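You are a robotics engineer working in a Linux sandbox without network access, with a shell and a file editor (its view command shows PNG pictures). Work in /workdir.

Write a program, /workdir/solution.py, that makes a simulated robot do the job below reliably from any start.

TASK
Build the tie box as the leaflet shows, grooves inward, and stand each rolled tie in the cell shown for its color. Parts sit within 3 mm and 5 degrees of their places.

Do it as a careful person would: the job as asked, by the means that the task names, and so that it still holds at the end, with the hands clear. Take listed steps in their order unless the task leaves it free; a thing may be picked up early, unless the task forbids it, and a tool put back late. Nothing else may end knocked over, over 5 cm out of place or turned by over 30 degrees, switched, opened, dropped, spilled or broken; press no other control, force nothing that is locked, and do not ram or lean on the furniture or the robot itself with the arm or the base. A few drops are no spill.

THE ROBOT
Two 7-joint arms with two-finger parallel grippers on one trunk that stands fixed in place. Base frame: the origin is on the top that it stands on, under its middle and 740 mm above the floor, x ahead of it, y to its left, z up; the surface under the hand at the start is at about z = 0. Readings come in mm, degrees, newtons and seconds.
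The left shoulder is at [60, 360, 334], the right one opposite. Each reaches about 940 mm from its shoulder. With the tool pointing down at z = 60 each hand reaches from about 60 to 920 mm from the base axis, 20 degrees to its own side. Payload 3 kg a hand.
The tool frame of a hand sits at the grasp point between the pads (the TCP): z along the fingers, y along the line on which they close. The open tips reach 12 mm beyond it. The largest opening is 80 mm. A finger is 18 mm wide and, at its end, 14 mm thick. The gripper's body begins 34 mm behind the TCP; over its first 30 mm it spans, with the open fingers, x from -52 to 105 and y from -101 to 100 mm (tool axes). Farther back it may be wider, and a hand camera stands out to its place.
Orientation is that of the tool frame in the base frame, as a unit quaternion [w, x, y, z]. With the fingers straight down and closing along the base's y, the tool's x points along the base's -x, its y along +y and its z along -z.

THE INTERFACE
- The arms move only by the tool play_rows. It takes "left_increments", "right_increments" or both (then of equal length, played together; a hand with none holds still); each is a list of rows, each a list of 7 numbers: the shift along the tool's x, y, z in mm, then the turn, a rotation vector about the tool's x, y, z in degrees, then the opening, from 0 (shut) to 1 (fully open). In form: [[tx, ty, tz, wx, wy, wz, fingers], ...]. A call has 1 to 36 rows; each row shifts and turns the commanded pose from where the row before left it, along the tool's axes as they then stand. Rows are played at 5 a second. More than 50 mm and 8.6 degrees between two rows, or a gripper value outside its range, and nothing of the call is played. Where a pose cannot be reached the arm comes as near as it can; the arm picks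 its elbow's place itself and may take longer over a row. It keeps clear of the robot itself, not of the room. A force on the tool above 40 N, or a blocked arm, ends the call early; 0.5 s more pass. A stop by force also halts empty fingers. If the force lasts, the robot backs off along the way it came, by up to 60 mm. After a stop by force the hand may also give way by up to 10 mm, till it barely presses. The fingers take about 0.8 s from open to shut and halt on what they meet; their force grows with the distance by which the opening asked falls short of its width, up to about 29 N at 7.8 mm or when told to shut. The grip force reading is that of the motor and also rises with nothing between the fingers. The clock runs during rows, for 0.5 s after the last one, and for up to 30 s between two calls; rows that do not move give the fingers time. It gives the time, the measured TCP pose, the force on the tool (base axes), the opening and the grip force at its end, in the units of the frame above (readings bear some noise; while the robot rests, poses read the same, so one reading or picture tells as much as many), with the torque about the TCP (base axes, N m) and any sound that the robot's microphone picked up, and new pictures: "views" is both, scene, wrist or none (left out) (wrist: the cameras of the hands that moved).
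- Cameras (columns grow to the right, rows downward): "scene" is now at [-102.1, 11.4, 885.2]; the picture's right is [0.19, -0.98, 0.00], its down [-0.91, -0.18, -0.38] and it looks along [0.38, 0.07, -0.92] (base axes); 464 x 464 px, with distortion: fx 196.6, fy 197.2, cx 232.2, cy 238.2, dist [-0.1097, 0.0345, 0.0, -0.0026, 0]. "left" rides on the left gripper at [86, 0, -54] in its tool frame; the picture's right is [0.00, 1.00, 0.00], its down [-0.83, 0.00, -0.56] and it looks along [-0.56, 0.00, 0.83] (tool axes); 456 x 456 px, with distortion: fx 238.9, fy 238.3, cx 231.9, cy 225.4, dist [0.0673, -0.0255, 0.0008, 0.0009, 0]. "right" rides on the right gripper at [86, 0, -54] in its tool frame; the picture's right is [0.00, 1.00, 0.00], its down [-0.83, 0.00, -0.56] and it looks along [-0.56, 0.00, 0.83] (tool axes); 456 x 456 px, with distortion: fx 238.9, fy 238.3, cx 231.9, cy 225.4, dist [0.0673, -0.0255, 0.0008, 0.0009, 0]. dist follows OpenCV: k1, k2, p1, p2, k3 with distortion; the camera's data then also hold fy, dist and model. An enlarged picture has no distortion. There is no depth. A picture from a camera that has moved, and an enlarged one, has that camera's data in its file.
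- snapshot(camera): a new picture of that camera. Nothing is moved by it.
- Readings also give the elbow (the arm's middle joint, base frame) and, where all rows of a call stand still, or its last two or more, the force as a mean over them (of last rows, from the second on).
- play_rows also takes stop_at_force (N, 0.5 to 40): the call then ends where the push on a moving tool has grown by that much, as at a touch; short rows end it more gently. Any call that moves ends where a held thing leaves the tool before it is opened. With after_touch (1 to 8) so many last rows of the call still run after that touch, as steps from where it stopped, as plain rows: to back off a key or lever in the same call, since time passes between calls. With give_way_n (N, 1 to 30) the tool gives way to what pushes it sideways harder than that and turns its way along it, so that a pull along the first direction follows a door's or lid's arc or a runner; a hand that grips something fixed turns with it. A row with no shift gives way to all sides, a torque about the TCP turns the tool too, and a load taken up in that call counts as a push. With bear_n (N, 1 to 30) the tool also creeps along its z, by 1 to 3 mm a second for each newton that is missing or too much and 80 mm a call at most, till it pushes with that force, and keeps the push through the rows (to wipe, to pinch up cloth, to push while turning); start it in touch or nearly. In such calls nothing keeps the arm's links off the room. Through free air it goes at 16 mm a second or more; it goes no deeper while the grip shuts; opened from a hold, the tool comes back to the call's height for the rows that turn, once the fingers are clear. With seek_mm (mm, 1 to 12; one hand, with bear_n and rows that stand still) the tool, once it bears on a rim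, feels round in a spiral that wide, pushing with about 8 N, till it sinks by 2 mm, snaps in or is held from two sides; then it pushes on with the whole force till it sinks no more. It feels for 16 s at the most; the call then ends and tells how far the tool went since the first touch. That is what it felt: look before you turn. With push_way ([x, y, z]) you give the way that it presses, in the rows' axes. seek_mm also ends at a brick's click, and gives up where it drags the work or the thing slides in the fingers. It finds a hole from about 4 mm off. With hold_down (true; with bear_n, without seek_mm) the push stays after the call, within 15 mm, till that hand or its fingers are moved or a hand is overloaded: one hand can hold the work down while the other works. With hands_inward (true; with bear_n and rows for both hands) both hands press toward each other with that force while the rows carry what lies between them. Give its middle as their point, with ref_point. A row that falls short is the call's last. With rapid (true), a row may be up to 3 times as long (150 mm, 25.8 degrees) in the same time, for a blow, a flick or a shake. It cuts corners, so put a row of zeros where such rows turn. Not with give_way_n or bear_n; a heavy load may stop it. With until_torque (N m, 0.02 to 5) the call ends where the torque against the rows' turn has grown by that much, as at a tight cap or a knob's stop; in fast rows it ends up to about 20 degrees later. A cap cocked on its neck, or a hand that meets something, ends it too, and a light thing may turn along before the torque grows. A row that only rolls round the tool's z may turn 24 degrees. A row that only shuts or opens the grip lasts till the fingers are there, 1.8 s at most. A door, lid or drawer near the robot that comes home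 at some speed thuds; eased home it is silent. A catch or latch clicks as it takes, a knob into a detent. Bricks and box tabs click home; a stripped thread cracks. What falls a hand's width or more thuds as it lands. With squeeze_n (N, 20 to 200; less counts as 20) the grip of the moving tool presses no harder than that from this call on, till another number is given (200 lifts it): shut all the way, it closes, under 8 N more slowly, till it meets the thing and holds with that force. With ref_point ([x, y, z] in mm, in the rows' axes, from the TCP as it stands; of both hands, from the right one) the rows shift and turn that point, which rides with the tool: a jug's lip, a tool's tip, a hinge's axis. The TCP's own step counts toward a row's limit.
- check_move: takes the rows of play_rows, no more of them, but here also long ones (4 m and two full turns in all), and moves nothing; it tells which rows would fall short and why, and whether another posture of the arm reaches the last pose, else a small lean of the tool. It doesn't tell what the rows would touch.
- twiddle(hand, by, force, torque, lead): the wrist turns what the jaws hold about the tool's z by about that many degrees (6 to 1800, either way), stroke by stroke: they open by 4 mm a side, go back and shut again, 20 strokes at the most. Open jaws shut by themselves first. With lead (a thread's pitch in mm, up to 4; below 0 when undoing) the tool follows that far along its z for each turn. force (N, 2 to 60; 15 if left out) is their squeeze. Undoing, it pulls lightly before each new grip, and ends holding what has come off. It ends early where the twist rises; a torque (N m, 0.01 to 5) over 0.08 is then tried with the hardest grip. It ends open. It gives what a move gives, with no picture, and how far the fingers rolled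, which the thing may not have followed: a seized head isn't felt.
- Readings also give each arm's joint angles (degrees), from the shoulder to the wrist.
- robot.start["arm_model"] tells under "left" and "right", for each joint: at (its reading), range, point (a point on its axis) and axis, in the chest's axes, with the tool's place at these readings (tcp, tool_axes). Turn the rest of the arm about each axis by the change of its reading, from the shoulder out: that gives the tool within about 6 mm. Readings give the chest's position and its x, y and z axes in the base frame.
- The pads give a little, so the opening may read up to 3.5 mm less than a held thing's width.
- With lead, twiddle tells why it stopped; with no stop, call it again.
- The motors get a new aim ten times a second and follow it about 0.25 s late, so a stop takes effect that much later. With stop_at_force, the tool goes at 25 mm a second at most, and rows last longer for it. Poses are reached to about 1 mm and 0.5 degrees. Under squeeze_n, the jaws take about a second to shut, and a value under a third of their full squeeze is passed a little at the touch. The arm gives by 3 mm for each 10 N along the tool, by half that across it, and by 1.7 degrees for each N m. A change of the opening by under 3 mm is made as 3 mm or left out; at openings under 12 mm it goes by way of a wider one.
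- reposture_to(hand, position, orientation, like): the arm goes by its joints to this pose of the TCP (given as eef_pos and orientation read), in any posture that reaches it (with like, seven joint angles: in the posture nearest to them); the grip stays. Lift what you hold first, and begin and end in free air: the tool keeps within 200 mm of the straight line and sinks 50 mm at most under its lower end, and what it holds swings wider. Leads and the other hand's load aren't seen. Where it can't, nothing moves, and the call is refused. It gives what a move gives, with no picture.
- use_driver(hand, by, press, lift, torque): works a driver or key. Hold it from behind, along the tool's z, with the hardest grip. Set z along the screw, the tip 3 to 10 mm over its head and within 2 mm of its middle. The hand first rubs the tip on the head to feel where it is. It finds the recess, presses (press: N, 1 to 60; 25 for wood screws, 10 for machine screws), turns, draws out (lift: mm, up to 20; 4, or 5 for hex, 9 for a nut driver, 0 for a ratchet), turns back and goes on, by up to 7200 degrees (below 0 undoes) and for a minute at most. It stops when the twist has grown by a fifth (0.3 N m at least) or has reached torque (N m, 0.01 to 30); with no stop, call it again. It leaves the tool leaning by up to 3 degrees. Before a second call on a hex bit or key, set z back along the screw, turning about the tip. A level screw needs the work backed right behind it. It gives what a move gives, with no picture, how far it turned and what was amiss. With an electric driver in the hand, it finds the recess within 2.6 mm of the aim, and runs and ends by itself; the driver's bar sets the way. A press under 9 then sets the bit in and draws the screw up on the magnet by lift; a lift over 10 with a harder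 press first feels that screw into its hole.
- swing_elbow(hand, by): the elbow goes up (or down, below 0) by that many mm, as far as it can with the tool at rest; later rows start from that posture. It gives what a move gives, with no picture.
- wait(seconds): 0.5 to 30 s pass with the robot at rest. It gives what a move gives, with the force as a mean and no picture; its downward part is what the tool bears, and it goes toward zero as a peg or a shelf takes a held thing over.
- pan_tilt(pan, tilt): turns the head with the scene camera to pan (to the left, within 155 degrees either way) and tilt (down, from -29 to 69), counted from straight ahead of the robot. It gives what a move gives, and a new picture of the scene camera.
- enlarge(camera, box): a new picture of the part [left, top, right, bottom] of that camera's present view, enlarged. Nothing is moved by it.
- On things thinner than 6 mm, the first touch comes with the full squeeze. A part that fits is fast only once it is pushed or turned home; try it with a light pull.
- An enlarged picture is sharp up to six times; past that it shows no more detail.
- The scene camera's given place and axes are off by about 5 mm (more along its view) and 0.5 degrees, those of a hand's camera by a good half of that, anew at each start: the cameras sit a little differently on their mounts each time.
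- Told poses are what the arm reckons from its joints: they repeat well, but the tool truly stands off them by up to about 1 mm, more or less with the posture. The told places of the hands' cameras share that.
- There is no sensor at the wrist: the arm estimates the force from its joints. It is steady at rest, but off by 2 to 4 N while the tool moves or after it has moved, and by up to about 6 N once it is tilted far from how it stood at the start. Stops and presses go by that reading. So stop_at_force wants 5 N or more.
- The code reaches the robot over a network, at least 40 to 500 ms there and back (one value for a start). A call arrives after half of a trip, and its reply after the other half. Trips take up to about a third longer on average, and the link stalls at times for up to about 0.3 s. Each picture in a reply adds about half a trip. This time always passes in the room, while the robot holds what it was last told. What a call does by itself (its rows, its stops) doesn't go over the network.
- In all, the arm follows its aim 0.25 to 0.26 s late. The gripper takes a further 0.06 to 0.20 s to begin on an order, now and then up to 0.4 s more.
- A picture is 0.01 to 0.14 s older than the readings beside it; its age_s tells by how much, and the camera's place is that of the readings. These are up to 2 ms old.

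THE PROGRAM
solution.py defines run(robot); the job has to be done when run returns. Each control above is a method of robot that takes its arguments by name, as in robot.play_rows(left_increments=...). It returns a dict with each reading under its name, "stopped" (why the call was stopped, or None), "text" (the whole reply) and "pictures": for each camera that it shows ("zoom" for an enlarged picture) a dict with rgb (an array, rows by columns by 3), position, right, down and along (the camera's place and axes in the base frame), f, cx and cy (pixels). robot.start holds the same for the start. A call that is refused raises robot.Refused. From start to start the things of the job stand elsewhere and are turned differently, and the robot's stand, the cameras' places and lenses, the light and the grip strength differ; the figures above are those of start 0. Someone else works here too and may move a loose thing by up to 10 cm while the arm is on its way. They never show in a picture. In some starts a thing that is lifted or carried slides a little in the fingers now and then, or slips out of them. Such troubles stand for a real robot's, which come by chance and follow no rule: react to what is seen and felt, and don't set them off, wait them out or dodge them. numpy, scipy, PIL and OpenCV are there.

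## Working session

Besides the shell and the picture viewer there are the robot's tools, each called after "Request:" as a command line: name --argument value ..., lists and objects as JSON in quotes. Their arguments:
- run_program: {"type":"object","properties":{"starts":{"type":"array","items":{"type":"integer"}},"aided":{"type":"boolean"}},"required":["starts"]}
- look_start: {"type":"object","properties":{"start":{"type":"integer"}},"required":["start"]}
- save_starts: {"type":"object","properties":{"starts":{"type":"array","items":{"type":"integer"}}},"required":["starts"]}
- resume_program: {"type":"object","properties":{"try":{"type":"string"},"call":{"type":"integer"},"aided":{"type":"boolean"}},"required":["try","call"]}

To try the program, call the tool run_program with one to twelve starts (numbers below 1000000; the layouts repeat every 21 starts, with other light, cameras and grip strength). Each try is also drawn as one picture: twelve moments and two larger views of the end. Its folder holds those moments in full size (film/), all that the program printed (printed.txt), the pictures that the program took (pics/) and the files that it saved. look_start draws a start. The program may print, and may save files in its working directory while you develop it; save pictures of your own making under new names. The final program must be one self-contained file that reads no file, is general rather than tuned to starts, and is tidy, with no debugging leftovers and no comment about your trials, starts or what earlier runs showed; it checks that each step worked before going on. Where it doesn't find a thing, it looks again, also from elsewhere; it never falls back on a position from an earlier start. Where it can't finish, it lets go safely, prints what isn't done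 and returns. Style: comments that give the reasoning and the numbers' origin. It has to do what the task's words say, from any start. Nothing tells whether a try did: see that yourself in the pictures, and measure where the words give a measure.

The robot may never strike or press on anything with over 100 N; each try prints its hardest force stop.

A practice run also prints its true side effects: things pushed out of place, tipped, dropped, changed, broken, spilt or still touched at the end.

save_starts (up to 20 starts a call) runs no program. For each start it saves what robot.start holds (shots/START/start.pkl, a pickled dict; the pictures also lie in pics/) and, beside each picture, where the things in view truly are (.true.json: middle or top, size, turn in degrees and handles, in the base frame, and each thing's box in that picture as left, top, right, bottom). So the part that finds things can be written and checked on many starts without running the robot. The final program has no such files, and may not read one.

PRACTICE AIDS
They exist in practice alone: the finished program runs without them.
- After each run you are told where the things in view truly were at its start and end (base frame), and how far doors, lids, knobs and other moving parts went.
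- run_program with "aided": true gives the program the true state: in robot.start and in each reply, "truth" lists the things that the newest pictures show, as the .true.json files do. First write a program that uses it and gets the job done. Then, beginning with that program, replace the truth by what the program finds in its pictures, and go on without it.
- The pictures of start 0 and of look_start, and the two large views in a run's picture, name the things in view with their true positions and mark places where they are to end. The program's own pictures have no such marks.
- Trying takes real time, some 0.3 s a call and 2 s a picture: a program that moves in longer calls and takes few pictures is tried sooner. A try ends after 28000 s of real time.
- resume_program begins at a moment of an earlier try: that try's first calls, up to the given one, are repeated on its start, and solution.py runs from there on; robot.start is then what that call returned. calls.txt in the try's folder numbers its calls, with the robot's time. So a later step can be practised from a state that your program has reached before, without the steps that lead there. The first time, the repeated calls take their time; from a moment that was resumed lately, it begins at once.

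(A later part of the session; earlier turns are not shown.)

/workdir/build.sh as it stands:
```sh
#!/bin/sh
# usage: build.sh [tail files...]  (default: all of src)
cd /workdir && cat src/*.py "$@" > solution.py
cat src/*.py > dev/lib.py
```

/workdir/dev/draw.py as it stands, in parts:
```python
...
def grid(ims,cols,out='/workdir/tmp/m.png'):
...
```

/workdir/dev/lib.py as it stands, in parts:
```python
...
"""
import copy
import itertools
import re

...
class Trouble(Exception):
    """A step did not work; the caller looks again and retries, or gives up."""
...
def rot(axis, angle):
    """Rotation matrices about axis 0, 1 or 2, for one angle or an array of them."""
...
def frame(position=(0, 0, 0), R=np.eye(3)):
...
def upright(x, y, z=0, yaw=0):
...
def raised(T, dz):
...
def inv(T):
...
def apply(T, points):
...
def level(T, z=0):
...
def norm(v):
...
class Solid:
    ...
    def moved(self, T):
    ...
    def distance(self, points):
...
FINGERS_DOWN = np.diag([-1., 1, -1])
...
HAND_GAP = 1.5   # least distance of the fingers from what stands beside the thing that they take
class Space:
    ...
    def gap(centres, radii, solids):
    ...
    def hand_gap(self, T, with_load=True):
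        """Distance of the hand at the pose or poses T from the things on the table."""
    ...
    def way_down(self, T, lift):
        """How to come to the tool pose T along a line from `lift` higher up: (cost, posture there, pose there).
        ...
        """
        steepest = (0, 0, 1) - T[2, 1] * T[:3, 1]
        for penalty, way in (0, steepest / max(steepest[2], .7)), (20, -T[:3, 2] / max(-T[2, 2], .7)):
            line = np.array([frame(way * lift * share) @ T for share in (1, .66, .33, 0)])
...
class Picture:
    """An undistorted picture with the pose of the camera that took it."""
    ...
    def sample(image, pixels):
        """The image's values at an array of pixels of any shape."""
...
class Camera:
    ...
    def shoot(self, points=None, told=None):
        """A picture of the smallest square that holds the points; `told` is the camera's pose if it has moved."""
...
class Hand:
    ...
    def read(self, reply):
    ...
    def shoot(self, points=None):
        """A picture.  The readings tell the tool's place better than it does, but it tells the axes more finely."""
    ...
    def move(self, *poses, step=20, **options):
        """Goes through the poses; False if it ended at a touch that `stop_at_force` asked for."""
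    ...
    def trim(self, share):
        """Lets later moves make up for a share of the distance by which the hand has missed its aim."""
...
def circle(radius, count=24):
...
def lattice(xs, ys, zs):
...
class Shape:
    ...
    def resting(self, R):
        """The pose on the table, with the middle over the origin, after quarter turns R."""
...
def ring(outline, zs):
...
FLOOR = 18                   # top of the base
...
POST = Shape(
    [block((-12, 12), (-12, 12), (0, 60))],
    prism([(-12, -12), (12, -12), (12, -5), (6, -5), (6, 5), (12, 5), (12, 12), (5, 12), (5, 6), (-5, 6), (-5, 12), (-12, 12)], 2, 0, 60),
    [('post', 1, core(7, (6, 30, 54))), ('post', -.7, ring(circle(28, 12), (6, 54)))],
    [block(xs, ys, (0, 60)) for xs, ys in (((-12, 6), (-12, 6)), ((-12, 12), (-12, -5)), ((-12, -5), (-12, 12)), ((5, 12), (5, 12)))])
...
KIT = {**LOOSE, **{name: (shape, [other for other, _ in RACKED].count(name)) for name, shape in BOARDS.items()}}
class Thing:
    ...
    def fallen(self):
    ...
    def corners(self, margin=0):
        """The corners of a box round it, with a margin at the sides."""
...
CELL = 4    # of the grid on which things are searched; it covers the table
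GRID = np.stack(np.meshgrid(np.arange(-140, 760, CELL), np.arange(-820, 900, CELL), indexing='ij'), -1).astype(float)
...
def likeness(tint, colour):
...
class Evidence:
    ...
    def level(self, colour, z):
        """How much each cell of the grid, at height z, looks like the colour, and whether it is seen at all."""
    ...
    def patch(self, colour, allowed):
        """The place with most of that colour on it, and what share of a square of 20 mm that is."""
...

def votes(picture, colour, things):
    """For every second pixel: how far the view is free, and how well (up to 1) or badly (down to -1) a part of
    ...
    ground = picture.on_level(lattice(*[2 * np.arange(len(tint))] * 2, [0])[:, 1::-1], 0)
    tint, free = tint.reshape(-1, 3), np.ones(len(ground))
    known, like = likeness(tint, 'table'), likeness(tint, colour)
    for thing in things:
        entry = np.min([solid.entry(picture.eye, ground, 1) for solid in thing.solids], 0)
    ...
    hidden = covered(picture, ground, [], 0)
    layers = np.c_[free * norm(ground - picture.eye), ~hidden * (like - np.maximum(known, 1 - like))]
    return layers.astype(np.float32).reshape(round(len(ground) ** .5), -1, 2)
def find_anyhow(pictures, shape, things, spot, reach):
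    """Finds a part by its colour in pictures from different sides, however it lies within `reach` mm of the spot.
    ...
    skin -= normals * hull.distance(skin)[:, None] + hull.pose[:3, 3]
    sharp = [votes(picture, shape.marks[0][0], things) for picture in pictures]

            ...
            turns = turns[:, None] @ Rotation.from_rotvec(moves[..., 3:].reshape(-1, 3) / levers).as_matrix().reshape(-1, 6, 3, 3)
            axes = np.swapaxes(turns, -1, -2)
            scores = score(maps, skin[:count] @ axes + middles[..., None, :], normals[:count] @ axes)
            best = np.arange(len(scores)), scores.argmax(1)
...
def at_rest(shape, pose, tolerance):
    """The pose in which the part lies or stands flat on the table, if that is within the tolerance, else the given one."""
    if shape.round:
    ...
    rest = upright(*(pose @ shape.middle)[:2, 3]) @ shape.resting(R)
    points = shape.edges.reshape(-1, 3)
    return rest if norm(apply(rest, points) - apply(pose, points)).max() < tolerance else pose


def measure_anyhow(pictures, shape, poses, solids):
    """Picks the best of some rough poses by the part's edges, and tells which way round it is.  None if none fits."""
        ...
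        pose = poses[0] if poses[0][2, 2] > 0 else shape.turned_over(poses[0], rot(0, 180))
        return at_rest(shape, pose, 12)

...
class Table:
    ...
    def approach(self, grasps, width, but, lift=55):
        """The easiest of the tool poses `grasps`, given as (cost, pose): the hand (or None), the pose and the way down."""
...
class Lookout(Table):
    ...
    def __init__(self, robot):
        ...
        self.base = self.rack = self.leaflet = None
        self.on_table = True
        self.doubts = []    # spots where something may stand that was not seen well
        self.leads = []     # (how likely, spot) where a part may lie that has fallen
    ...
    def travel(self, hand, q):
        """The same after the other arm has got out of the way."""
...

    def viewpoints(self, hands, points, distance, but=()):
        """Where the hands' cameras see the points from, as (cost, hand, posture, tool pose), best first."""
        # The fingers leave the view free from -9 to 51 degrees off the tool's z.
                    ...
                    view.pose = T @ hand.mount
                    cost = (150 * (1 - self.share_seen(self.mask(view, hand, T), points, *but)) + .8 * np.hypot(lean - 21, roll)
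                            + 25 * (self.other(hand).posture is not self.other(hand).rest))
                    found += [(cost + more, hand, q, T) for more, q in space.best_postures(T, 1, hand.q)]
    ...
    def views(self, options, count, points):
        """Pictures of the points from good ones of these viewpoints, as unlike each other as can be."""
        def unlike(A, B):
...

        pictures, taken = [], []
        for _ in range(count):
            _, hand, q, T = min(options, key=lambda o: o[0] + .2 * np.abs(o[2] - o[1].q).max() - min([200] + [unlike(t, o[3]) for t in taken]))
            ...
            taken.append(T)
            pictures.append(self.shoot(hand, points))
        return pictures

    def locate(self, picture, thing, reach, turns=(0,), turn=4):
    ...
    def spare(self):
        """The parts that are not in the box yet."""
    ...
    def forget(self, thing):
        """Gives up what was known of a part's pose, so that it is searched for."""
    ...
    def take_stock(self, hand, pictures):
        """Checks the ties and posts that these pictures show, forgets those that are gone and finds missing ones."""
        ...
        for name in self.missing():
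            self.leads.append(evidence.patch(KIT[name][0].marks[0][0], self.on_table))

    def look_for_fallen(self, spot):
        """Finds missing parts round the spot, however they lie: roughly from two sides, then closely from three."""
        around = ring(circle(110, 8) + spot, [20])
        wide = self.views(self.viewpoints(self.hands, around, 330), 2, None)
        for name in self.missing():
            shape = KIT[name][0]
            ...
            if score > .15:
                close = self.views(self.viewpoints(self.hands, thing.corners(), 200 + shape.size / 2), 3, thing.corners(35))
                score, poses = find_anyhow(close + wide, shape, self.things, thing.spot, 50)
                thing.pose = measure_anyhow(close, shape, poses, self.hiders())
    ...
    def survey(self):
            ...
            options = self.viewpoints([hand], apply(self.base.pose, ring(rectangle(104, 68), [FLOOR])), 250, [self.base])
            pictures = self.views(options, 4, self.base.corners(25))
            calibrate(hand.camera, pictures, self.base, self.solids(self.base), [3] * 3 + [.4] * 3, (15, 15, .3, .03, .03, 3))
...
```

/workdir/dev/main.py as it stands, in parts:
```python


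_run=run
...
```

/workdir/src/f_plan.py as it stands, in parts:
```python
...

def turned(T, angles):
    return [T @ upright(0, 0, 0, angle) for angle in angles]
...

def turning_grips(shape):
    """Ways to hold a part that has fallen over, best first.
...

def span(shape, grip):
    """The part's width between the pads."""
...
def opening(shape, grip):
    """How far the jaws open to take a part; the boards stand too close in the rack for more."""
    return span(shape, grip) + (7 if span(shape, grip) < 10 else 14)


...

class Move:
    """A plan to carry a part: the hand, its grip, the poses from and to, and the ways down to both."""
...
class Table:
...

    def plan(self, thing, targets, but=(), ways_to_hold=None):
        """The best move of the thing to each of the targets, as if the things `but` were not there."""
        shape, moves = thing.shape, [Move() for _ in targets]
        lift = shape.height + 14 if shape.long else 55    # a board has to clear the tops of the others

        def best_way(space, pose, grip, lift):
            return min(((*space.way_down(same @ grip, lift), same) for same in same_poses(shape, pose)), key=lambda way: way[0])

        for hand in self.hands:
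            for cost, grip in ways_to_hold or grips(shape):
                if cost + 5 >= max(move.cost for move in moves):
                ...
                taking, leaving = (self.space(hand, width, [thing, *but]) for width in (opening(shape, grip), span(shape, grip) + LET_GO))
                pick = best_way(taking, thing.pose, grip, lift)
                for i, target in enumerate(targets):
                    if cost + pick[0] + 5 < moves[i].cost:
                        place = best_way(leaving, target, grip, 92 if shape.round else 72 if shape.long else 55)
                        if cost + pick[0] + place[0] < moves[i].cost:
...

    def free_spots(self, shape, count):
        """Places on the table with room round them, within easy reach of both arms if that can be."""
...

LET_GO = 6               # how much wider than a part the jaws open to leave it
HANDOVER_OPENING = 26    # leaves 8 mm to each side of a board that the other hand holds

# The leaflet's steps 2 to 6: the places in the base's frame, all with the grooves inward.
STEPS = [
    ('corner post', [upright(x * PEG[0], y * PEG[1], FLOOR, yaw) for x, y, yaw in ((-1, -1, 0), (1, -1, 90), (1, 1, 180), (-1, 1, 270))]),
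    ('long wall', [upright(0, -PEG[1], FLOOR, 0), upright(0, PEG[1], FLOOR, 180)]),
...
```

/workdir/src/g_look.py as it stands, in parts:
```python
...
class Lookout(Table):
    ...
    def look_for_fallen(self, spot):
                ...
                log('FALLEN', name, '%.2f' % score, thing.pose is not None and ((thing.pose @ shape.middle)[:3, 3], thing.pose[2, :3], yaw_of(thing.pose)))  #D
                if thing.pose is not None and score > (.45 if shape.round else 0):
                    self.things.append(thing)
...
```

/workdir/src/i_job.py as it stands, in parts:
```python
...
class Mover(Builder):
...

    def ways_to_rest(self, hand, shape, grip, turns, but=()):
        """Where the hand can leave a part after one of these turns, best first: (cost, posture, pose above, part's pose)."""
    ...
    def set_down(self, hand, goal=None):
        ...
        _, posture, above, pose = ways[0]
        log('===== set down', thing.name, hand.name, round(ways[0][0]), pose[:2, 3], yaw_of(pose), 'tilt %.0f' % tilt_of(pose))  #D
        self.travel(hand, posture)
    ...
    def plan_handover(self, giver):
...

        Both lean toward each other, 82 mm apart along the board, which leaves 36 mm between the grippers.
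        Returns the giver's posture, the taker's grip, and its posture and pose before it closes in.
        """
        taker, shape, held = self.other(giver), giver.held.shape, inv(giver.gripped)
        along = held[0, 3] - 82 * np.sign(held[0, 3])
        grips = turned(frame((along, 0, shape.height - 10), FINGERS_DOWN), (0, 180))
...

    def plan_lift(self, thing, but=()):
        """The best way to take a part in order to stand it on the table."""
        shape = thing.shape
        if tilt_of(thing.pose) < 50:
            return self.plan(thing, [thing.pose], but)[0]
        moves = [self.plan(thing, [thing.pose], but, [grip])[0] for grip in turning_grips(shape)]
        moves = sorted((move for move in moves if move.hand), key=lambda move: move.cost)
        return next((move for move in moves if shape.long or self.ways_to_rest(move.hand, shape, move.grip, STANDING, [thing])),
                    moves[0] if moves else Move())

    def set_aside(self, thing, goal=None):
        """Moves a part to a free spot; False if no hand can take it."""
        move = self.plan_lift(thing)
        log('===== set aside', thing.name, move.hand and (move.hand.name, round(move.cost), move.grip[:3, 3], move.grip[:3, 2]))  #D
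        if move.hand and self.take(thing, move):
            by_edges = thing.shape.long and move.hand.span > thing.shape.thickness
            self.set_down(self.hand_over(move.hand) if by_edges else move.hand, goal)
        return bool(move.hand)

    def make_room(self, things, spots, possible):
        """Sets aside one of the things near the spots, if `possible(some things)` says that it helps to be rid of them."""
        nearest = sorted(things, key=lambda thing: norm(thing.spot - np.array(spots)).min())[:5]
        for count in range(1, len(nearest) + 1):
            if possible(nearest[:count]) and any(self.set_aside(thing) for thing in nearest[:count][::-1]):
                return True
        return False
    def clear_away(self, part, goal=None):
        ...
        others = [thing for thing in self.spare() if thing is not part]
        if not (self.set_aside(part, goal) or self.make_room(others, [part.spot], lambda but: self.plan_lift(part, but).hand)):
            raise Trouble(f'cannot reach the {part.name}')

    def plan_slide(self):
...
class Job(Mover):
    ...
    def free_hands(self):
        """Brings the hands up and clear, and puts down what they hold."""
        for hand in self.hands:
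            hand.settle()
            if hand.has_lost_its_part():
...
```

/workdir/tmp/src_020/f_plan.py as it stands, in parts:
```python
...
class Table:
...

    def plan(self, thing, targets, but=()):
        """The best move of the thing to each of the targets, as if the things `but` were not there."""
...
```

View /workdir/tmp/m.png

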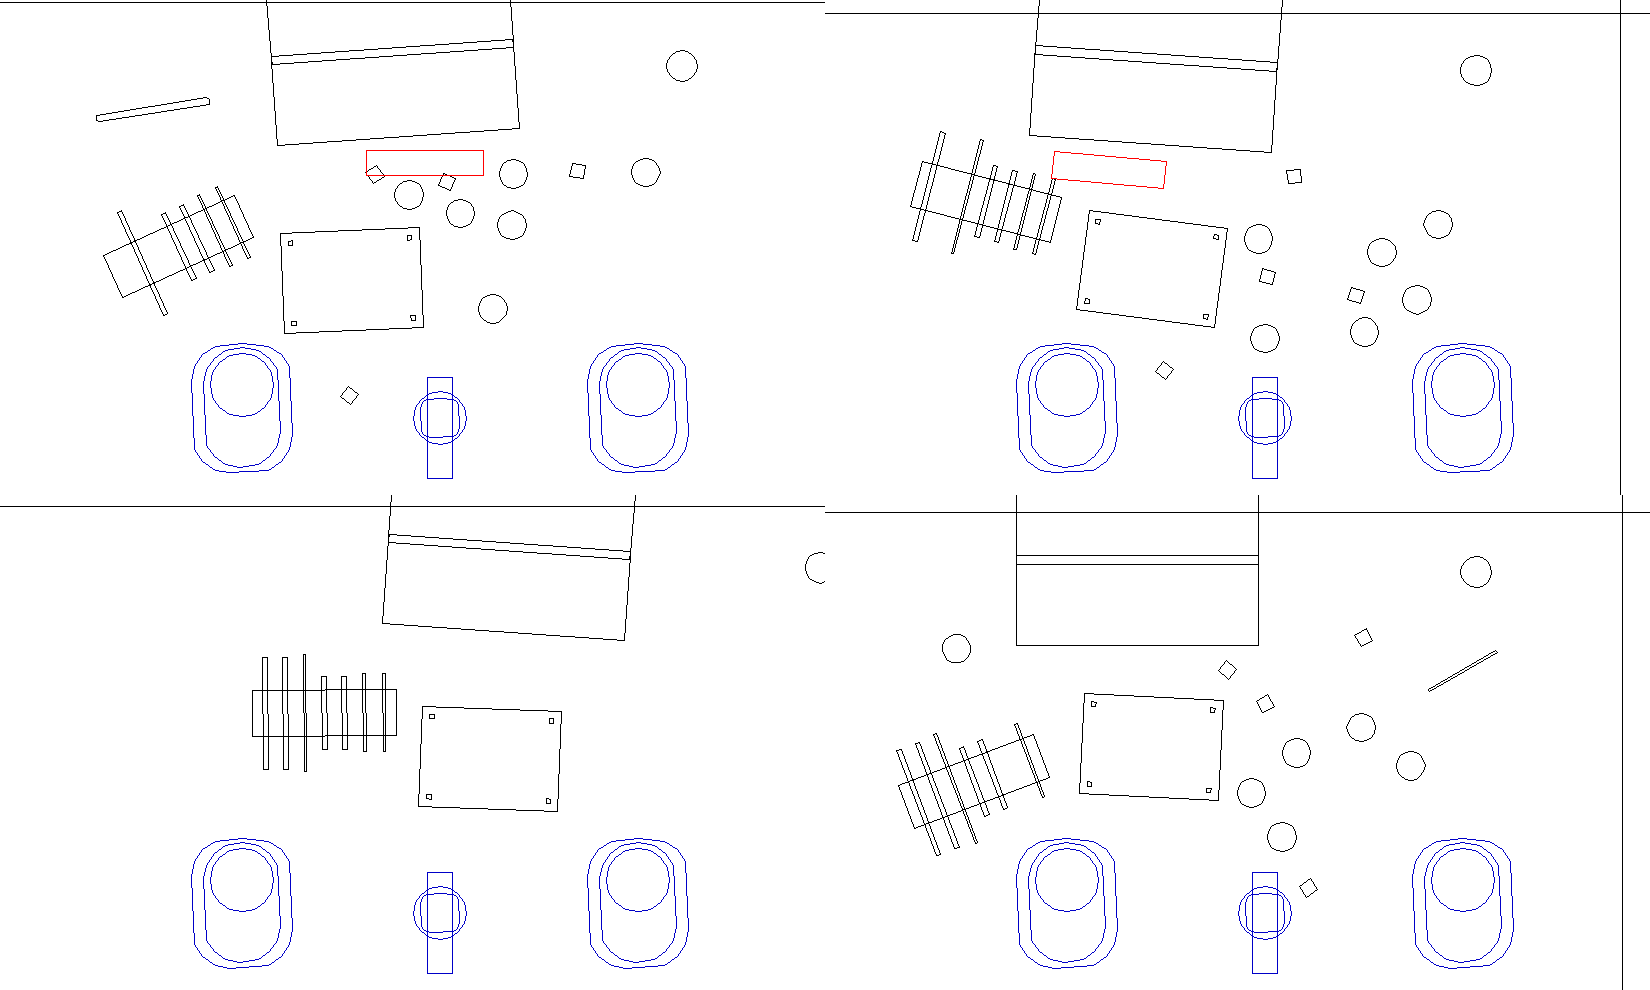

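```bash
cd /workdir && rm -rf tmp/src_021 && cp -r src tmp/src_021 && cat > tmp/e1.py <<'E'
import sys; sys.path.insert(0,'tmp')
from ed import sub
# ---- vision
sub('e',"""    tint, free = tint.reshape(-1, 3), np.ones(len(ground))
    known, like = likeness(tint, 'table'), likeness(tint, colour)
""","""    # The gaps of a tie's spiral and its stripes, up to 5 mm wide, are filled in.
    side = 2 * round(1.25 * picture.f / norm(picture.eye - spot)) + 1
    like = cv2.morphologyEx(likeness(tint, colour), cv2.MORPH_CLOSE, np.ones((side, side))).ravel()
    tint, free = tint.reshape(-1, 3), np.ones(len(ground))
    known = likeness(tint, 'table')
""")
sub('e',"def votes(picture, colour, things):","def votes(picture, colour, things, spot):")
sub('e',"np.maximum(known, 1 - like))]","np.maximum(known, .4 - like))]")
sub('e',"votes(picture, shape.marks[0][0], things) for","votes(picture, shape.marks[0][0], things, (*spot, 20)) for")
sub('e',"""            axes = np.swapaxes(turns, -1, -2)
""","""            axes, up = np.swapaxes(turns, -1, -2), np.abs(turns[..., 2, :])
            lowest = up @ (hull.half - (hull.radius, hull.radius, 0)) + hull.radius * norm(up[..., :2])
            middles[..., 2] = np.maximum(middles[..., 2], lowest)    # nothing sinks into the table
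""")
sub('e','''"""The pose in which the part lies or stands flat on the table, if that is within the tolerance, else the given one."""''',
 '''"""The pose in which the part lies or stands flat on the table or the base, if that is within the tolerance."""''')
sub('e',"""    points = shape.edges.reshape(-1, 3)
    return rest if norm(apply(rest, points) - apply(pose, points)).max() < tolerance else pose
""","""    points = shape.edges.reshape(-1, 3)
    off, z = min((norm(apply(raised(rest, z), points) - apply(pose, points)).max(), z) for z in (0, FLOOR))
    return raised(rest, z) if off < tolerance else pose
""")
sub('e',"return at_rest(shape, pose, 12)","return at_rest(shape, pose, 8)")

# ---- planning
s=open('src/f_plan.py').read()
a,b=s.index('def turning_grips'),s.index('def span(')
s=s[:a]+'''def rescue_grips(shape):
    """More ways to hold a part, for one that has fallen.

    A board that leans is taken by its faces, askew if need be, and swings into line as the jaws shut.  One that lies
    is taken by its edges, where that leaves room for the other hand to take it over.
    A post or tie is taken from the side and turned about the line on which the jaws close.  The gripper clears the
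    table at leans from -45 to 74 degrees, so one grip serves for a quarter turn; the last ones only lay it down anew.
    """
    if not shape.long:
        top = shape.height - 13
        return [(cost, frame((0, 0, height), rot(2, yaw) @ FINGERS_DOWN @ rot(1, lean)) @ frame((0, 0, -5 if shape is POST else -1)))
                for cost, lean, height in ((20, 68, top), (30, 62, top), (30, -40, top), (40, -45, top), (50, 74, top), (40, 45, top),
                                           (170, 90, shape.half[2]), (170, -90, shape.half[2]), (180, 90, 10), (180, -90, 10),
                                           (190, 115, 13), (190, 138, 13), (190, -112, 13))
                for yaw in range(0, 360, 360 if shape.round else 90)]
    found, last = [], shape.half[0] - 12
    for x, yaw, lean in itertools.product(np.linspace(-last, last, round(last / 8)), (0, 180), (0, -15, 15, 30)):
        cost, R = 20 + abs(lean) + abs(x) / 5, rot(2, yaw) @ rot(1, lean)
        found += [(cost + abs(roll) + 3 * up, frame((x, 0, shape.height - 9 + up), rot(0, roll + 180) @ R))
                  for roll in (0, -25, 25) for up in (0, 11)]
        if HANDS_APART - abs(x) < last:
            found += [(cost + 30, frame((x, face * (13.7 + abs(lean) / 12 - shape.half[1]), shape.half[2]), rot(0, 90 * face) @ R))
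                      for face in (1, -1)]
    return found


'''+s[b:]
a,b=s.index('    def free_spots'),s.index('LET_GO = 6')
s=s[:a].rstrip()+'\n\n\n'+s[b:]
open('src/f_plan.py','w').write(s)
sub('f',"""    return span(shape, grip) + (7 if span(shape, grip) < 10 else 14)
""","""    askew = np.sqrt(max(1 - np.abs(grip[:3, 1]).max() ** 2, 0))
    return span(shape, grip) + (7 if span(shape, grip) < 10 else 14) + 26 * askew
""")
sub('f',"""LET_GO = 6               # how much wider than a part the jaws open to leave it
HANDOVER_OPENING = 26    # leaves 8 mm to each side of a board that the other hand holds

""","")
sub('f',"""def turned(T, angles):""","""LET_GO = 6               # how much wider than a part the jaws open to leave it
HANDOVER_OPENING = 26    # leaves 8 mm to each side of a board that the other hand holds
HANDS_APART = 82         # along that board, which leaves 36 mm between the grippers


def turned(T, angles):""")
sub('f',"""    def plan(self, thing, targets, but=(), ways_to_hold=None):""","""    def plan(self, thing, targets, but=()):""")
sub('f',"""        lift = shape.height + 14 if shape.long else 55    # a board has to clear the tops of the others

        def best_way(space, pose, grip, lift):
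            return min(((*space.way_down(same @ grip, lift), same) for same in same_poses(shape, pose)), key=lambda way: way[0])

        for hand in self.hands:
            for cost, grip in ways_to_hold or grips(shape):""","""        for hand in self.hands:
            for cost, grip in grips(shape):""")
sub('f',"pick = best_way(taking, thing.pose, grip, lift)","pick = best_way(taking, shape, thing.pose, grip)")
sub('f',"place = best_way(leaving, target, grip, 92","place = best_way(leaving, shape, target, grip, 92")
sub('f',"""class Move:""",'''def best_way(space, shape, pose, grip, lift=None):
    """The best way down to a part at that pose, or at one that serves the same, followed by that pose."""
    lift = lift or (shape.height + 14 if shape.long else 55)    # a board has to clear the tops of the others
    return min(((*space.way_down(same @ grip, lift), same) for same in same_poses(shape, pose)), key=lambda way: way[0])


class Move:''')
sub('b',"""        steepest = (0, 0, 1) - T[2, 1] * T[:3, 1]
""","""        if T[2, 2] > -.2:
            return np.inf, None, None
        steepest = (0, 0, 1) - T[2, 1] * T[:3, 1]
""")

# ---- looking
sub('g',"""        self.on_table = True
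""","""        self.on_table = self.bare = True    # on the grid: the table, and where nothing unknown lies on it
""")
sub('g',"""    def viewpoints(self, hands, points, distance, but=()):
        \"\"\"Where the hands' cameras see the points from, as (cost, hand, posture, tool pose), best first.\"\"\"""",
"""    def viewpoints(self, hands, points, distance, but=(), slant=0):
        \"\"\"Where the hands' cameras see the points from, about `slant` off the vertical: (cost, hand, posture, tool pose).\"\"\"""")
sub('g',"""*but)) + .8 * np.hypot(lean - 21, roll)
                            + 25""","""*but))
                            + .8 * abs(np.hypot(lean - 21, roll) - slant) * (2 if slant else 1)
                            + 25""")
sub('g','''"""Pictures of the points from good ones of these viewpoints, as unlike each other as can be."""''','''"""Goes to good ones of these viewpoints, as unlike each other as can be, and yields the hand and its picture."""''')
sub('g',"        pictures, taken = [], []\n","        taken = []\n")
sub('g',"""            pictures.append(self.shoot(hand, points))
        return pictures
""","""            yield hand, self.shoot(hand, points)
""")
sub('g',"pictures = self.views(options, 4, self.base.corners(25))","pictures = [picture for _, picture in self.views(options, 4, self.base.corners(25))]")
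sub('g',"""            self.leads.append(evidence.patch(KIT[name][0].marks[0][0], self.on_table))
""","""            self.leads.append(evidence.patch(KIT[name][0].marks[0][0], self.on_table))
        if not hand:
            table, seen = evidence.level('table', 0)
            self.bare = self.on_table & (cv2.blur(seen - table, (5, 5)) < .7)
""")
sub('g',"""        around = ring(circle(110, 8) + spot, [20])
        wide = self.views(self.viewpoints(self.hands, around, 330), 2, None)
        for name""","""        wide, options = [], self.viewpoints(self.hands, ring(circle(110, 8) + spot, [20]), 330, slant=25)
        for hand, picture in self.views(options, 2, ring(circle(210, 8) + spot, [20])):
            self.take_stock(hand, [picture])    # it may stand upright, and it may have hit others
            wide.append(picture)
        for name""")
sub('g',"""                close = self.views(self.viewpoints(self.hands, thing.corners(), 200 + shape.size / 2), 3, thing.corners(35))
""","""                options = self.viewpoints(self.hands, thing.corners(), 200 + shape.size / 2, slant=25)
                close = [picture for _, picture in self.views(options, 3, thing.corners(35))]
""")

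# ---- moving
s=open('src/i_job.py').read()
a,b=s.index('    def ways_to_rest'),s.index("        log('===== set down'")
s=s[:a]+'''    def free_poses(self, shape, turns):
        """Poses on the bare table after one of these turns, at six spots with room, in easy reach of both arms if that can be."""
        spots, yaws = lattice(range(200, 600, 20), range(-560, 561, 20), [15]), np.arange(0, 360, 30)
        points = spots[:, None, None] + rot(2, yaws)[:, None, :, 0] * np.linspace(-1, 1, 7)[:, None] * shape.half[0] * shape.long
        bare = CELL * cv2.distanceTransform(self.bare.astype(np.uint8), cv2.DIST_L2, 3)
        room = np.min([solid.distance(points) for solid in self.solids() + self.kept_free]
                      + [Picture.sample(bare, (points[..., 1::-1] - GRID[0, 0, ::-1]) / CELL)], 0).min(-1)
        shoulders = np.array([norm(spots[:, :2] - hand.arm.shoulder[:2]) for hand in self.hands])
        merit = np.minimum(room.max(1), 95) - .1 * np.abs(shoulders - 470).min(0) - .03 * shoulders.max(0)
        merit[(room.max(1) < 45) | (norm(spots[:, :2]) < 230) | (shoulders.min(0) < 270)] = -np.inf
        poses = []
        for _ in range(6):
            best = merit.argmax()
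            poses += [upright(*spots[best, :2], 0, yaw) @ shape.resting(R)
                      for yaw in yaws[(room[best] >= 45) & np.isfinite(merit[best])] for R in turns]
            merit[norm(spots - spots[best]) < 70] = -np.inf
        return poses

    def ways_to_rest(self, hand, shape, grip, poses, but=()):
        """Yields how the hand can leave a part at these poses: (cost, posture, tool pose above, the part's pose)."""
        space = self.space(hand, span(shape, grip) + LET_GO, but)
        for pose in poses:
            way = space.way_down(raised(pose, 3) @ grip, 60)
            if way[1] is not None:
                yield *way, pose

    def set_down(self, hand, goal=None):
        """Stands the held part on the table, so that it can be carried on to `goal` well, or lays it where it can be stood up."""
        def cost_of_going_on(pose):
            there = Thing(thing.name, shape, pose)
            return self.plan_lift(there).cost if there.fallen else 0 if goal is None else self.plan(there, [goal])[0].cost

        thing, shape, grip = hand.held, hand.held.shape, inv(hand.gripped)
        for turns in STANDING, lying(shape):
            ways = sorted(self.ways_to_rest(hand, shape, grip, self.free_poses(shape, turns)), key=lambda way: way[0])
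            if ways:
                break
        else:
            raise Trouble(f'no room to put the {thing.name} down')
        _, posture, above, pose = min(ways[:24:2], key=lambda way: way[0] + min(cost_of_going_on(way[3]), 1e3))
'''+s[b:]
a,b=s.index('    def plan_lift'),s.index("    def set_aside")
s=s[:a]+'''    def plan_lift(self, thing, but=()):
        """The best way to take a part in order to stand it on the table, or else to lay it there."""
        shape, best = thing.shape, Move()
        standing = self.free_poses(shape, STANDING)
        for (cost, grip), hand in itertools.product(sorted(grips(shape) + rescue_grips(shape), key=lambda grip: grip[0]), self.hands):
            if cost + 5 < best.cost:
                more, *way, source = best_way(self.space(hand, opening(shape, grip), [thing, *but]), shape, thing.pose, grip)
                if cost + more < best.cost and not shape.long and not any(self.ways_to_rest(hand, shape, grip, standing, [thing])):
                    more += 150
                if cost + more < best.cost:
                    best = Move(cost + more, hand, grip, source, pick=way)
        return best

    def plan_shove(self, thing, but=()):
        """How to push a part along one of its own axes to where the hands have more room for it.

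        Returns the hand (or None), the tool pose behind the part, the way down to it, and the shift.
        """
        shape, middle = thing.shape, thing.pose @ thing.shape.middle
        spheres, others = load_spheres(shape, thing.pose), self.solids(thing, *but)
        inner = apply(middle, lattice(*[np.linspace(-half, half, int(half / 4) + 2) for half in (shape.half - 2) * (.75 if shape.round else 1, .75 if shape.round else 1, 1)]))
        space, pusher = self.space(self.hands[0], 2 * shape.half[1 + shape.long] + 14, [thing, *but]), self.space(self.hands[0], 0, [thing, *but])
        return None

'''+s[b:]
s=s.replace("Both lean toward each other, 82 mm apart along the board, which leaves 36 mm between the grippers.\n        Returns","Both lean toward each other.  Returns").replace("held[0, 3] - 82 * np.sign(held[0, 3])","held[0, 3] - np.copysign(HANDS_APART, held[0, 3])")
s=s.replace("round(ways[0][0]), ","")
open('src/i_job.py','w').write(s)
E
python tmp/e1.py && ./build.sh && grep -n "plan_shove" -A12 src/i_job.py | head -5
```

```text
123:    def plan_shove(self, thing, but=()):
124-        """How to push a part along one of its own axes to where the hands have more room for it.
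125-
126-        Returns the hand (or None), the tool pose behind the part, the way down to it, and the shift.
127-        """
```

```bash
cd /workdir && cat > tmp/e2.py <<'E'
import sys; sys.path.insert(0,'tmp')
from ed import sub
s=open('src/i_job.py').read()
a,b=s.index('    def plan_lift'),s.index("    def set_aside")
s=s[:a]+'''    def plan_lift(self, thing, but=()):
        """The best way to take a part in order to stand it on the table, or else to lay it there."""
        shape, best = thing.shape, Move()
        space_for = functools.cache(lambda hand, width: self.space(hand, width, [thing, *but]))
        standing = functools.cache(lambda: self.free_poses(shape, STANDING))
        for (cost, grip), hand in itertools.product(sorted(grips(shape) + rescue_grips(shape), key=lambda grip: grip[0]), self.hands):
            if cost + 5 < best.cost:
                more, *way, source = best_way(space_for(hand, round(opening(shape, grip))), shape, thing.pose, grip)
                if cost + more < best.cost and not shape.long and not any(self.ways_to_rest(hand, shape, grip, standing(), [thing])):
                    more += 150
                if cost + more < best.cost:
                    best = Move(cost + more, hand, grip, source, pick=way)
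        return best

    def plan_shove(self, thing, but=()):
        """How to push a part along one of its own axes, with the shut fingers, to where a hand can take it.

        Returns the hand (or None), the tool pose behind the part, the way down to it, and the shift.
        """
        shape, middle, space = thing.shape, thing.pose @ thing.shape.middle, self.space(self.hands[0], 0, [thing, *but])
        inner = lattice(*[np.linspace(2 - half, half - 2, int(half / 4) + 2) for half in shape.half])
        inner = inner[shape.hull[0].distance(apply(shape.middle, inner)) < -1.9]

        def depth(pose):    # of the part in other things
            return -space.gap(apply(pose @ shape.middle, inner), np.zeros(len(inner)), space.things + space.body)

        options = []
        for axis, sign in itertools.product(np.flatnonzero(np.abs(middle[2, :3]) < .6), (1, -1)):
            back = middle[:3, 3] - sign * shape.half[axis] * middle[:3, axis]
            ahead = upright(*back[:2], 0, np.degrees(np.arctan2(*sign * middle[1::-1, axis])))
            # The shut fingers reach 10 mm along the tool's x and 15 mm along its y; they come down 6 mm behind the part.
            starts = [(abs(lean) + below / 2, ahead @ frame((-16 - 5 * (yaw % 180 > 0), 0, max(back[2] - 12 + below, 1.7) + 12 + abs(lean) / 12),
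                                                        rot(2, yaw) @ FINGERS_DOWN @ rot(1, lean)))
                      for yaw in range(0, 360, 90) for lean in (0, -15, 15, 30) for below in (0, 8)]
            for distance in range(10, 231, 10):
                shift = ahead[:3, 0] * distance
                starts = [(cost, start) for cost, start in starts if space.hand_gap(frame(shift) @ start) > 1]
                pose = frame(shift) @ thing.pose
                if not starts or depth(pose) > max(depth(thing.pose), 0) + 1:
                    break
                if distance in (30, 60, 100, 150, 230):
                    flat = at_rest(shape, pose, np.inf)
                    lift = self.plan_lift(Thing(thing.name, shape, flat if depth(flat) < 0 else pose), [thing, *but])
                    options += [(cost + min(lift.cost + distance / 5, 700 - distance), start, shift) for cost, start in starts]
        hand, start, way = self.approach(sorted((option[:2] for option in options), key=lambda option: option[0]), 0, but)
        return hand, start, way, min((option for option in options if option[1] is start), key=lambda option: option[0], default=[None])[-1]

    def shove(self, thing):
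        """Pushes a part that no hand can take to a better place; False if that is not possible either."""
        hand, start, (posture, above), shift = self.plan_shove(thing)
        log('===== shove', thing.name, hand and (hand.name, start[:3, 3], shift))  #D
        if hand is None:
            return False
        hand.grip(0)
        self.travel(hand, posture)
        hand.move(above)
        hand.trim(.5)
        if not hand.move(raised(start, -2.5), stop_at_force=8):    # a board is thin, so the tips feel for the table
            hand.move(raised(hand.pose, 1.5))
        if hand.pose[2, 3] < start[2, 3] + 4:
            before = hand.pose
            hand.move(frame(shift * (1 + 6 / norm(shift))) @ hand.aim, stop_at_force=12)
            log('  shoved', (hand.pose - before)[:3, 3], hand.force, bool(hand.stopped))  #D
            thing.pose = frame((hand.pose - before)[:3, 3]) @ thing.pose
        hand.move(frame(-4 * shift / norm(shift)) @ hand.pose, frame((above - start)[:3, 3]) @ hand.pose)
        self.forget(thing)
        return True

'''+s[b:]
open('src/i_job.py','w').write(s)
sub('i_job',"""        if not (self.set_aside(part, goal) or self.make_room(others, [part.spot], lambda but: self.plan_lift(part, but).hand)):
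""","""        if not (self.set_aside(part, goal) or self.make_room(others, [part.spot], lambda but: self.plan_lift(part, but).hand)
                or self.shove(part) or self.make_room(others, [part.spot], lambda but: self.plan_shove(part, but)[0])):
""")
sub('a',"import copy\n","import copy\nimport functools\n")
sub('b',"""            return np.inf, None, None
        steepest""","""            return np.inf, None, None
        steepest""")
sub('b',"        if T[2, 2] > -.2:\n","        if T[2, 2] > -.2 or self.hand_gap(T, with_load=False) < HAND_GAP:\n")
E
python tmp/e2.py && ./build.sh && python --version && cat > tmp/t1.py <<'E'
import sys,time; sys.path.insert(0,'dev')
from replay import *
ims=[]
for run in '021_start0','021_start10':
    j=snapshot(run); j.bare=j.on_table; t=[t for t in j.spare() if t.fallen][0]
    if run=='021_start0': j.things=[x for x in j.things if not(x.name=='corner post' and norm(x.spot-t.spot)<130)]
    t0=time.time(); m=j.plan_lift(t); print(run,'lift',m.cost,time.time()-t0)
    t0=time.time(); h,st,way,sh=j.plan_shove(t); print('shove',h and h.name,st,sh,time.time()-t0)
    t0=time.time(); ps=j.free_poses(t.shape,STANDING); print(len(ps),time.time()-t0)
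    ims.append(topview(j,t.solids+([t.solids[0].moved(frame(sh))] if h else [])+[t.shape.hull[0].moved(p) for p in ps[::3]]))
grid(ims,2)
E
OMP_NUM_THREADS=1 python tmp/t1.py
```

```text
Python 3.13.15
021_start0 lift inf 0.4319424629211426
shove right [[ -1.    -0.     0.   463.6 ]
 [ -0.     1.     0.   154.59]
 [  0.     0.    -1.    13.7 ]
 [  0.     0.     0.     1.  ]] [  0.01 -30.     0.  ] 0.5949480533599854
16 0.08869457244873047
021_start10 lift inf 0.23949980735778809
shove left [[ -0.96   0.09   0.26 491.69]
 [  0.09   1.    -0.02 279.87]
 [ -0.26   0.    -0.97  14.95]
 [  0.     0.     0.     1.  ]] [-29.88   2.71   0.  ] 2.7348344326019287
50 0.08120179176330566
```

```bash
cd /workdir && cat > tmp/e3.py <<'E'
import sys; sys.path.insert(0,'tmp')
from ed import sub
sub('i_job','''    def plan_shove(self, thing, but=()):
        """How to push a part along one of its own axes, with the shut fingers, to where a hand can take it.
''','''    def plan_shove(self, thing, but=(), anyhow=False):
        """How to push a part along one of its own axes, with the shut fingers: to where a hand can take it, or `anyhow`.
''')
sub('i_job',"""                    options += [(cost + min(lift.cost + distance / 5, 700 - distance), start, shift) for cost, start in starts]
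""","""                    more = 230 - distance if anyhow else lift.cost + distance / 5
                    options += [(cost + more, start, shift) for cost, start in starts]
""")
sub('i_job',"""    def shove(self, thing):""","""    def shove(self, thing, anyhow=False):""")
sub('i_job',"self.plan_shove(thing)\n","self.plan_shove(thing, (), anyhow)\n")
sub('i_job',"""self.plan_shove(part, but)[0])):
""","""self.plan_shove(part, but)[0])
                or self.shove(part, anyhow=True)):
""")
E
python tmp/e3.py && ./build.sh && cat > tmp/t2.py <<'E'
import sys,time,re; sys.path.insert(0,'dev')
from replay import *
for run in sys.argv[1:]:
    r=Run(run); pics=[]
    for l in open(r.dir+'/log.txt'):
        m=re.match(r'#(\d+) pic',l)
        if m: pics.append(int(m[1]))
        m=re.match(r'FALLEN\? (\D+?) \[.*\[\s*([-\d.]+)\s+([-\d.]+)\s*\]',l)
        if m: name,spot=m[1],np.array([float(m[2]),float(m[3])])
        if l.startswith('FALLEN '):
            st=[r.at(c) for c in pics[-5:]]; j=st[-1][0]; ps=[s[2] for s in st]; shape=SH[name]
            sc,poses=find_anyhow(ps,shape,j.things,spot,50); pose=measure_anyhow(ps[2:],shape,poses,j.solids())
            print(run,name,'%.2f'%sc,(poses[0]@shape.middle)[:3,3],pose is not None and ((pose@shape.middle)[:3,3],pose[2,:3]),'  was',l[7+len(name):80].strip())
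E
OMP_NUM_THREADS=1 python tmp/t2.py 021_start0 021_start10 > tmp/o1 & OMP_NUM_THREADS=1 python tmp/t2.py 021_start3 > tmp/o2; wait; cat tmp/o1 tmp/o2
```

```text
  anyhow 0.80 2892 
021_start0 long wall 0.21 [560.19 518.    26.76] (array([559.46, 519.3 ,  25.  ]), array([ 0., -0.,  1.]))   was 0.09 (array([560.6 , 521.73,  18.67]), array([ 0.08, -0.06,  0.
021_start0 blue tie 0.47 [ 447.2  -373.56   39.27] (array([ 447.2 , -373.56,   37.5 ]), array([-0., -0.,  1.]))   was 0.36 (array([ 449.29, -377.43,   28.19]), array([ 0.09, -0.  ,
  anyhow 0.86 2500 [1, 1, 1]
021_start0 corner post 0.34 [444.41 120.33  30.33] (array([443.62, 119.24,  30.  ]), array([ 0., -0.,  1.]))   was 0.23 False
  anyhow 0.94 2820 
021_start0 long divider 1.23 [462.33  27.82   3.26] (array([463.45,  27.09,   2.5 ]), array([-0., -1.,  0.]))   was 1.13 (array([463.65,  27.09,   2.5 ]), array([ 0., -1., -0.]
  anyhow 0.95 3504 
021_start10 long wall 1.26 [451.98 284.05   4.73] (array([450.74, 283.62,   4.5 ]), array([0., 1., 0.]))   was 1.15 (array([450.85, 283.57,   4.5 ]), array([0., 1., 0.]), np.
021_start3 blue tie 0.46 [ 335.85 -177.86   37.84] (array([ 335.85, -177.86,   37.5 ]), array([-0.,  0.,  1.]))   was 0.35 (array([ 334.35, -180.53,   15.99]), array([ 0.07, -0.  ,
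  anyhow 0.91 2732 
021_start3 cross divider 1.52 [415.23 -25.41   3.21] (array([415.62, -25.05,   2.5 ]), array([-0., -1.,  0.]))   was 1.50 (array([415.62, -25.05,   2.5 ]), array([ 0., -1.,  0.
  anyhow 0.88 4500 [0, 0, 0]
021_start3 corner post 0.83 [ 277.31 -126.62   12.7 ] (array([ 277.04, -126.31,   12.  ]), array([1., 0., 0.]))   was 0.74 (array([ 277.04, -126.31,   12.  ]), array([-0.,  1., -0
  anyhow 0.87 3752 [0, 0, 0]
021_start3 corner post 0.81 [ 447.58 -211.15   12.41] (array([ 447.21, -210.94,   12.  ]), array([-0.,  1., -0.]))   was 0.71 (array([ 447.21, -210.94,   12.  ]), array([ 0.,  1., -0
021_start3 blue tie 0.48 [ 338.06 -178.11   38.57] (array([ 338.06, -178.11,   37.5 ]), array([-0., -0.,  1.]))   was 0.41 (array([ 340.67, -176.34,   10.74]), array([ 0.09, -0.  ,
```

```bash
cd /workdir && sed -i 's/score > (.45 if shape.round else 0)/score > (.35 if shape.round else 0)/' src/g_look.py && ./build.sh dev/log.py dev/main.py && python -c "import solution" && rm -f log.txt states.pkl snaps.pkl
```

```text
(no output)
```

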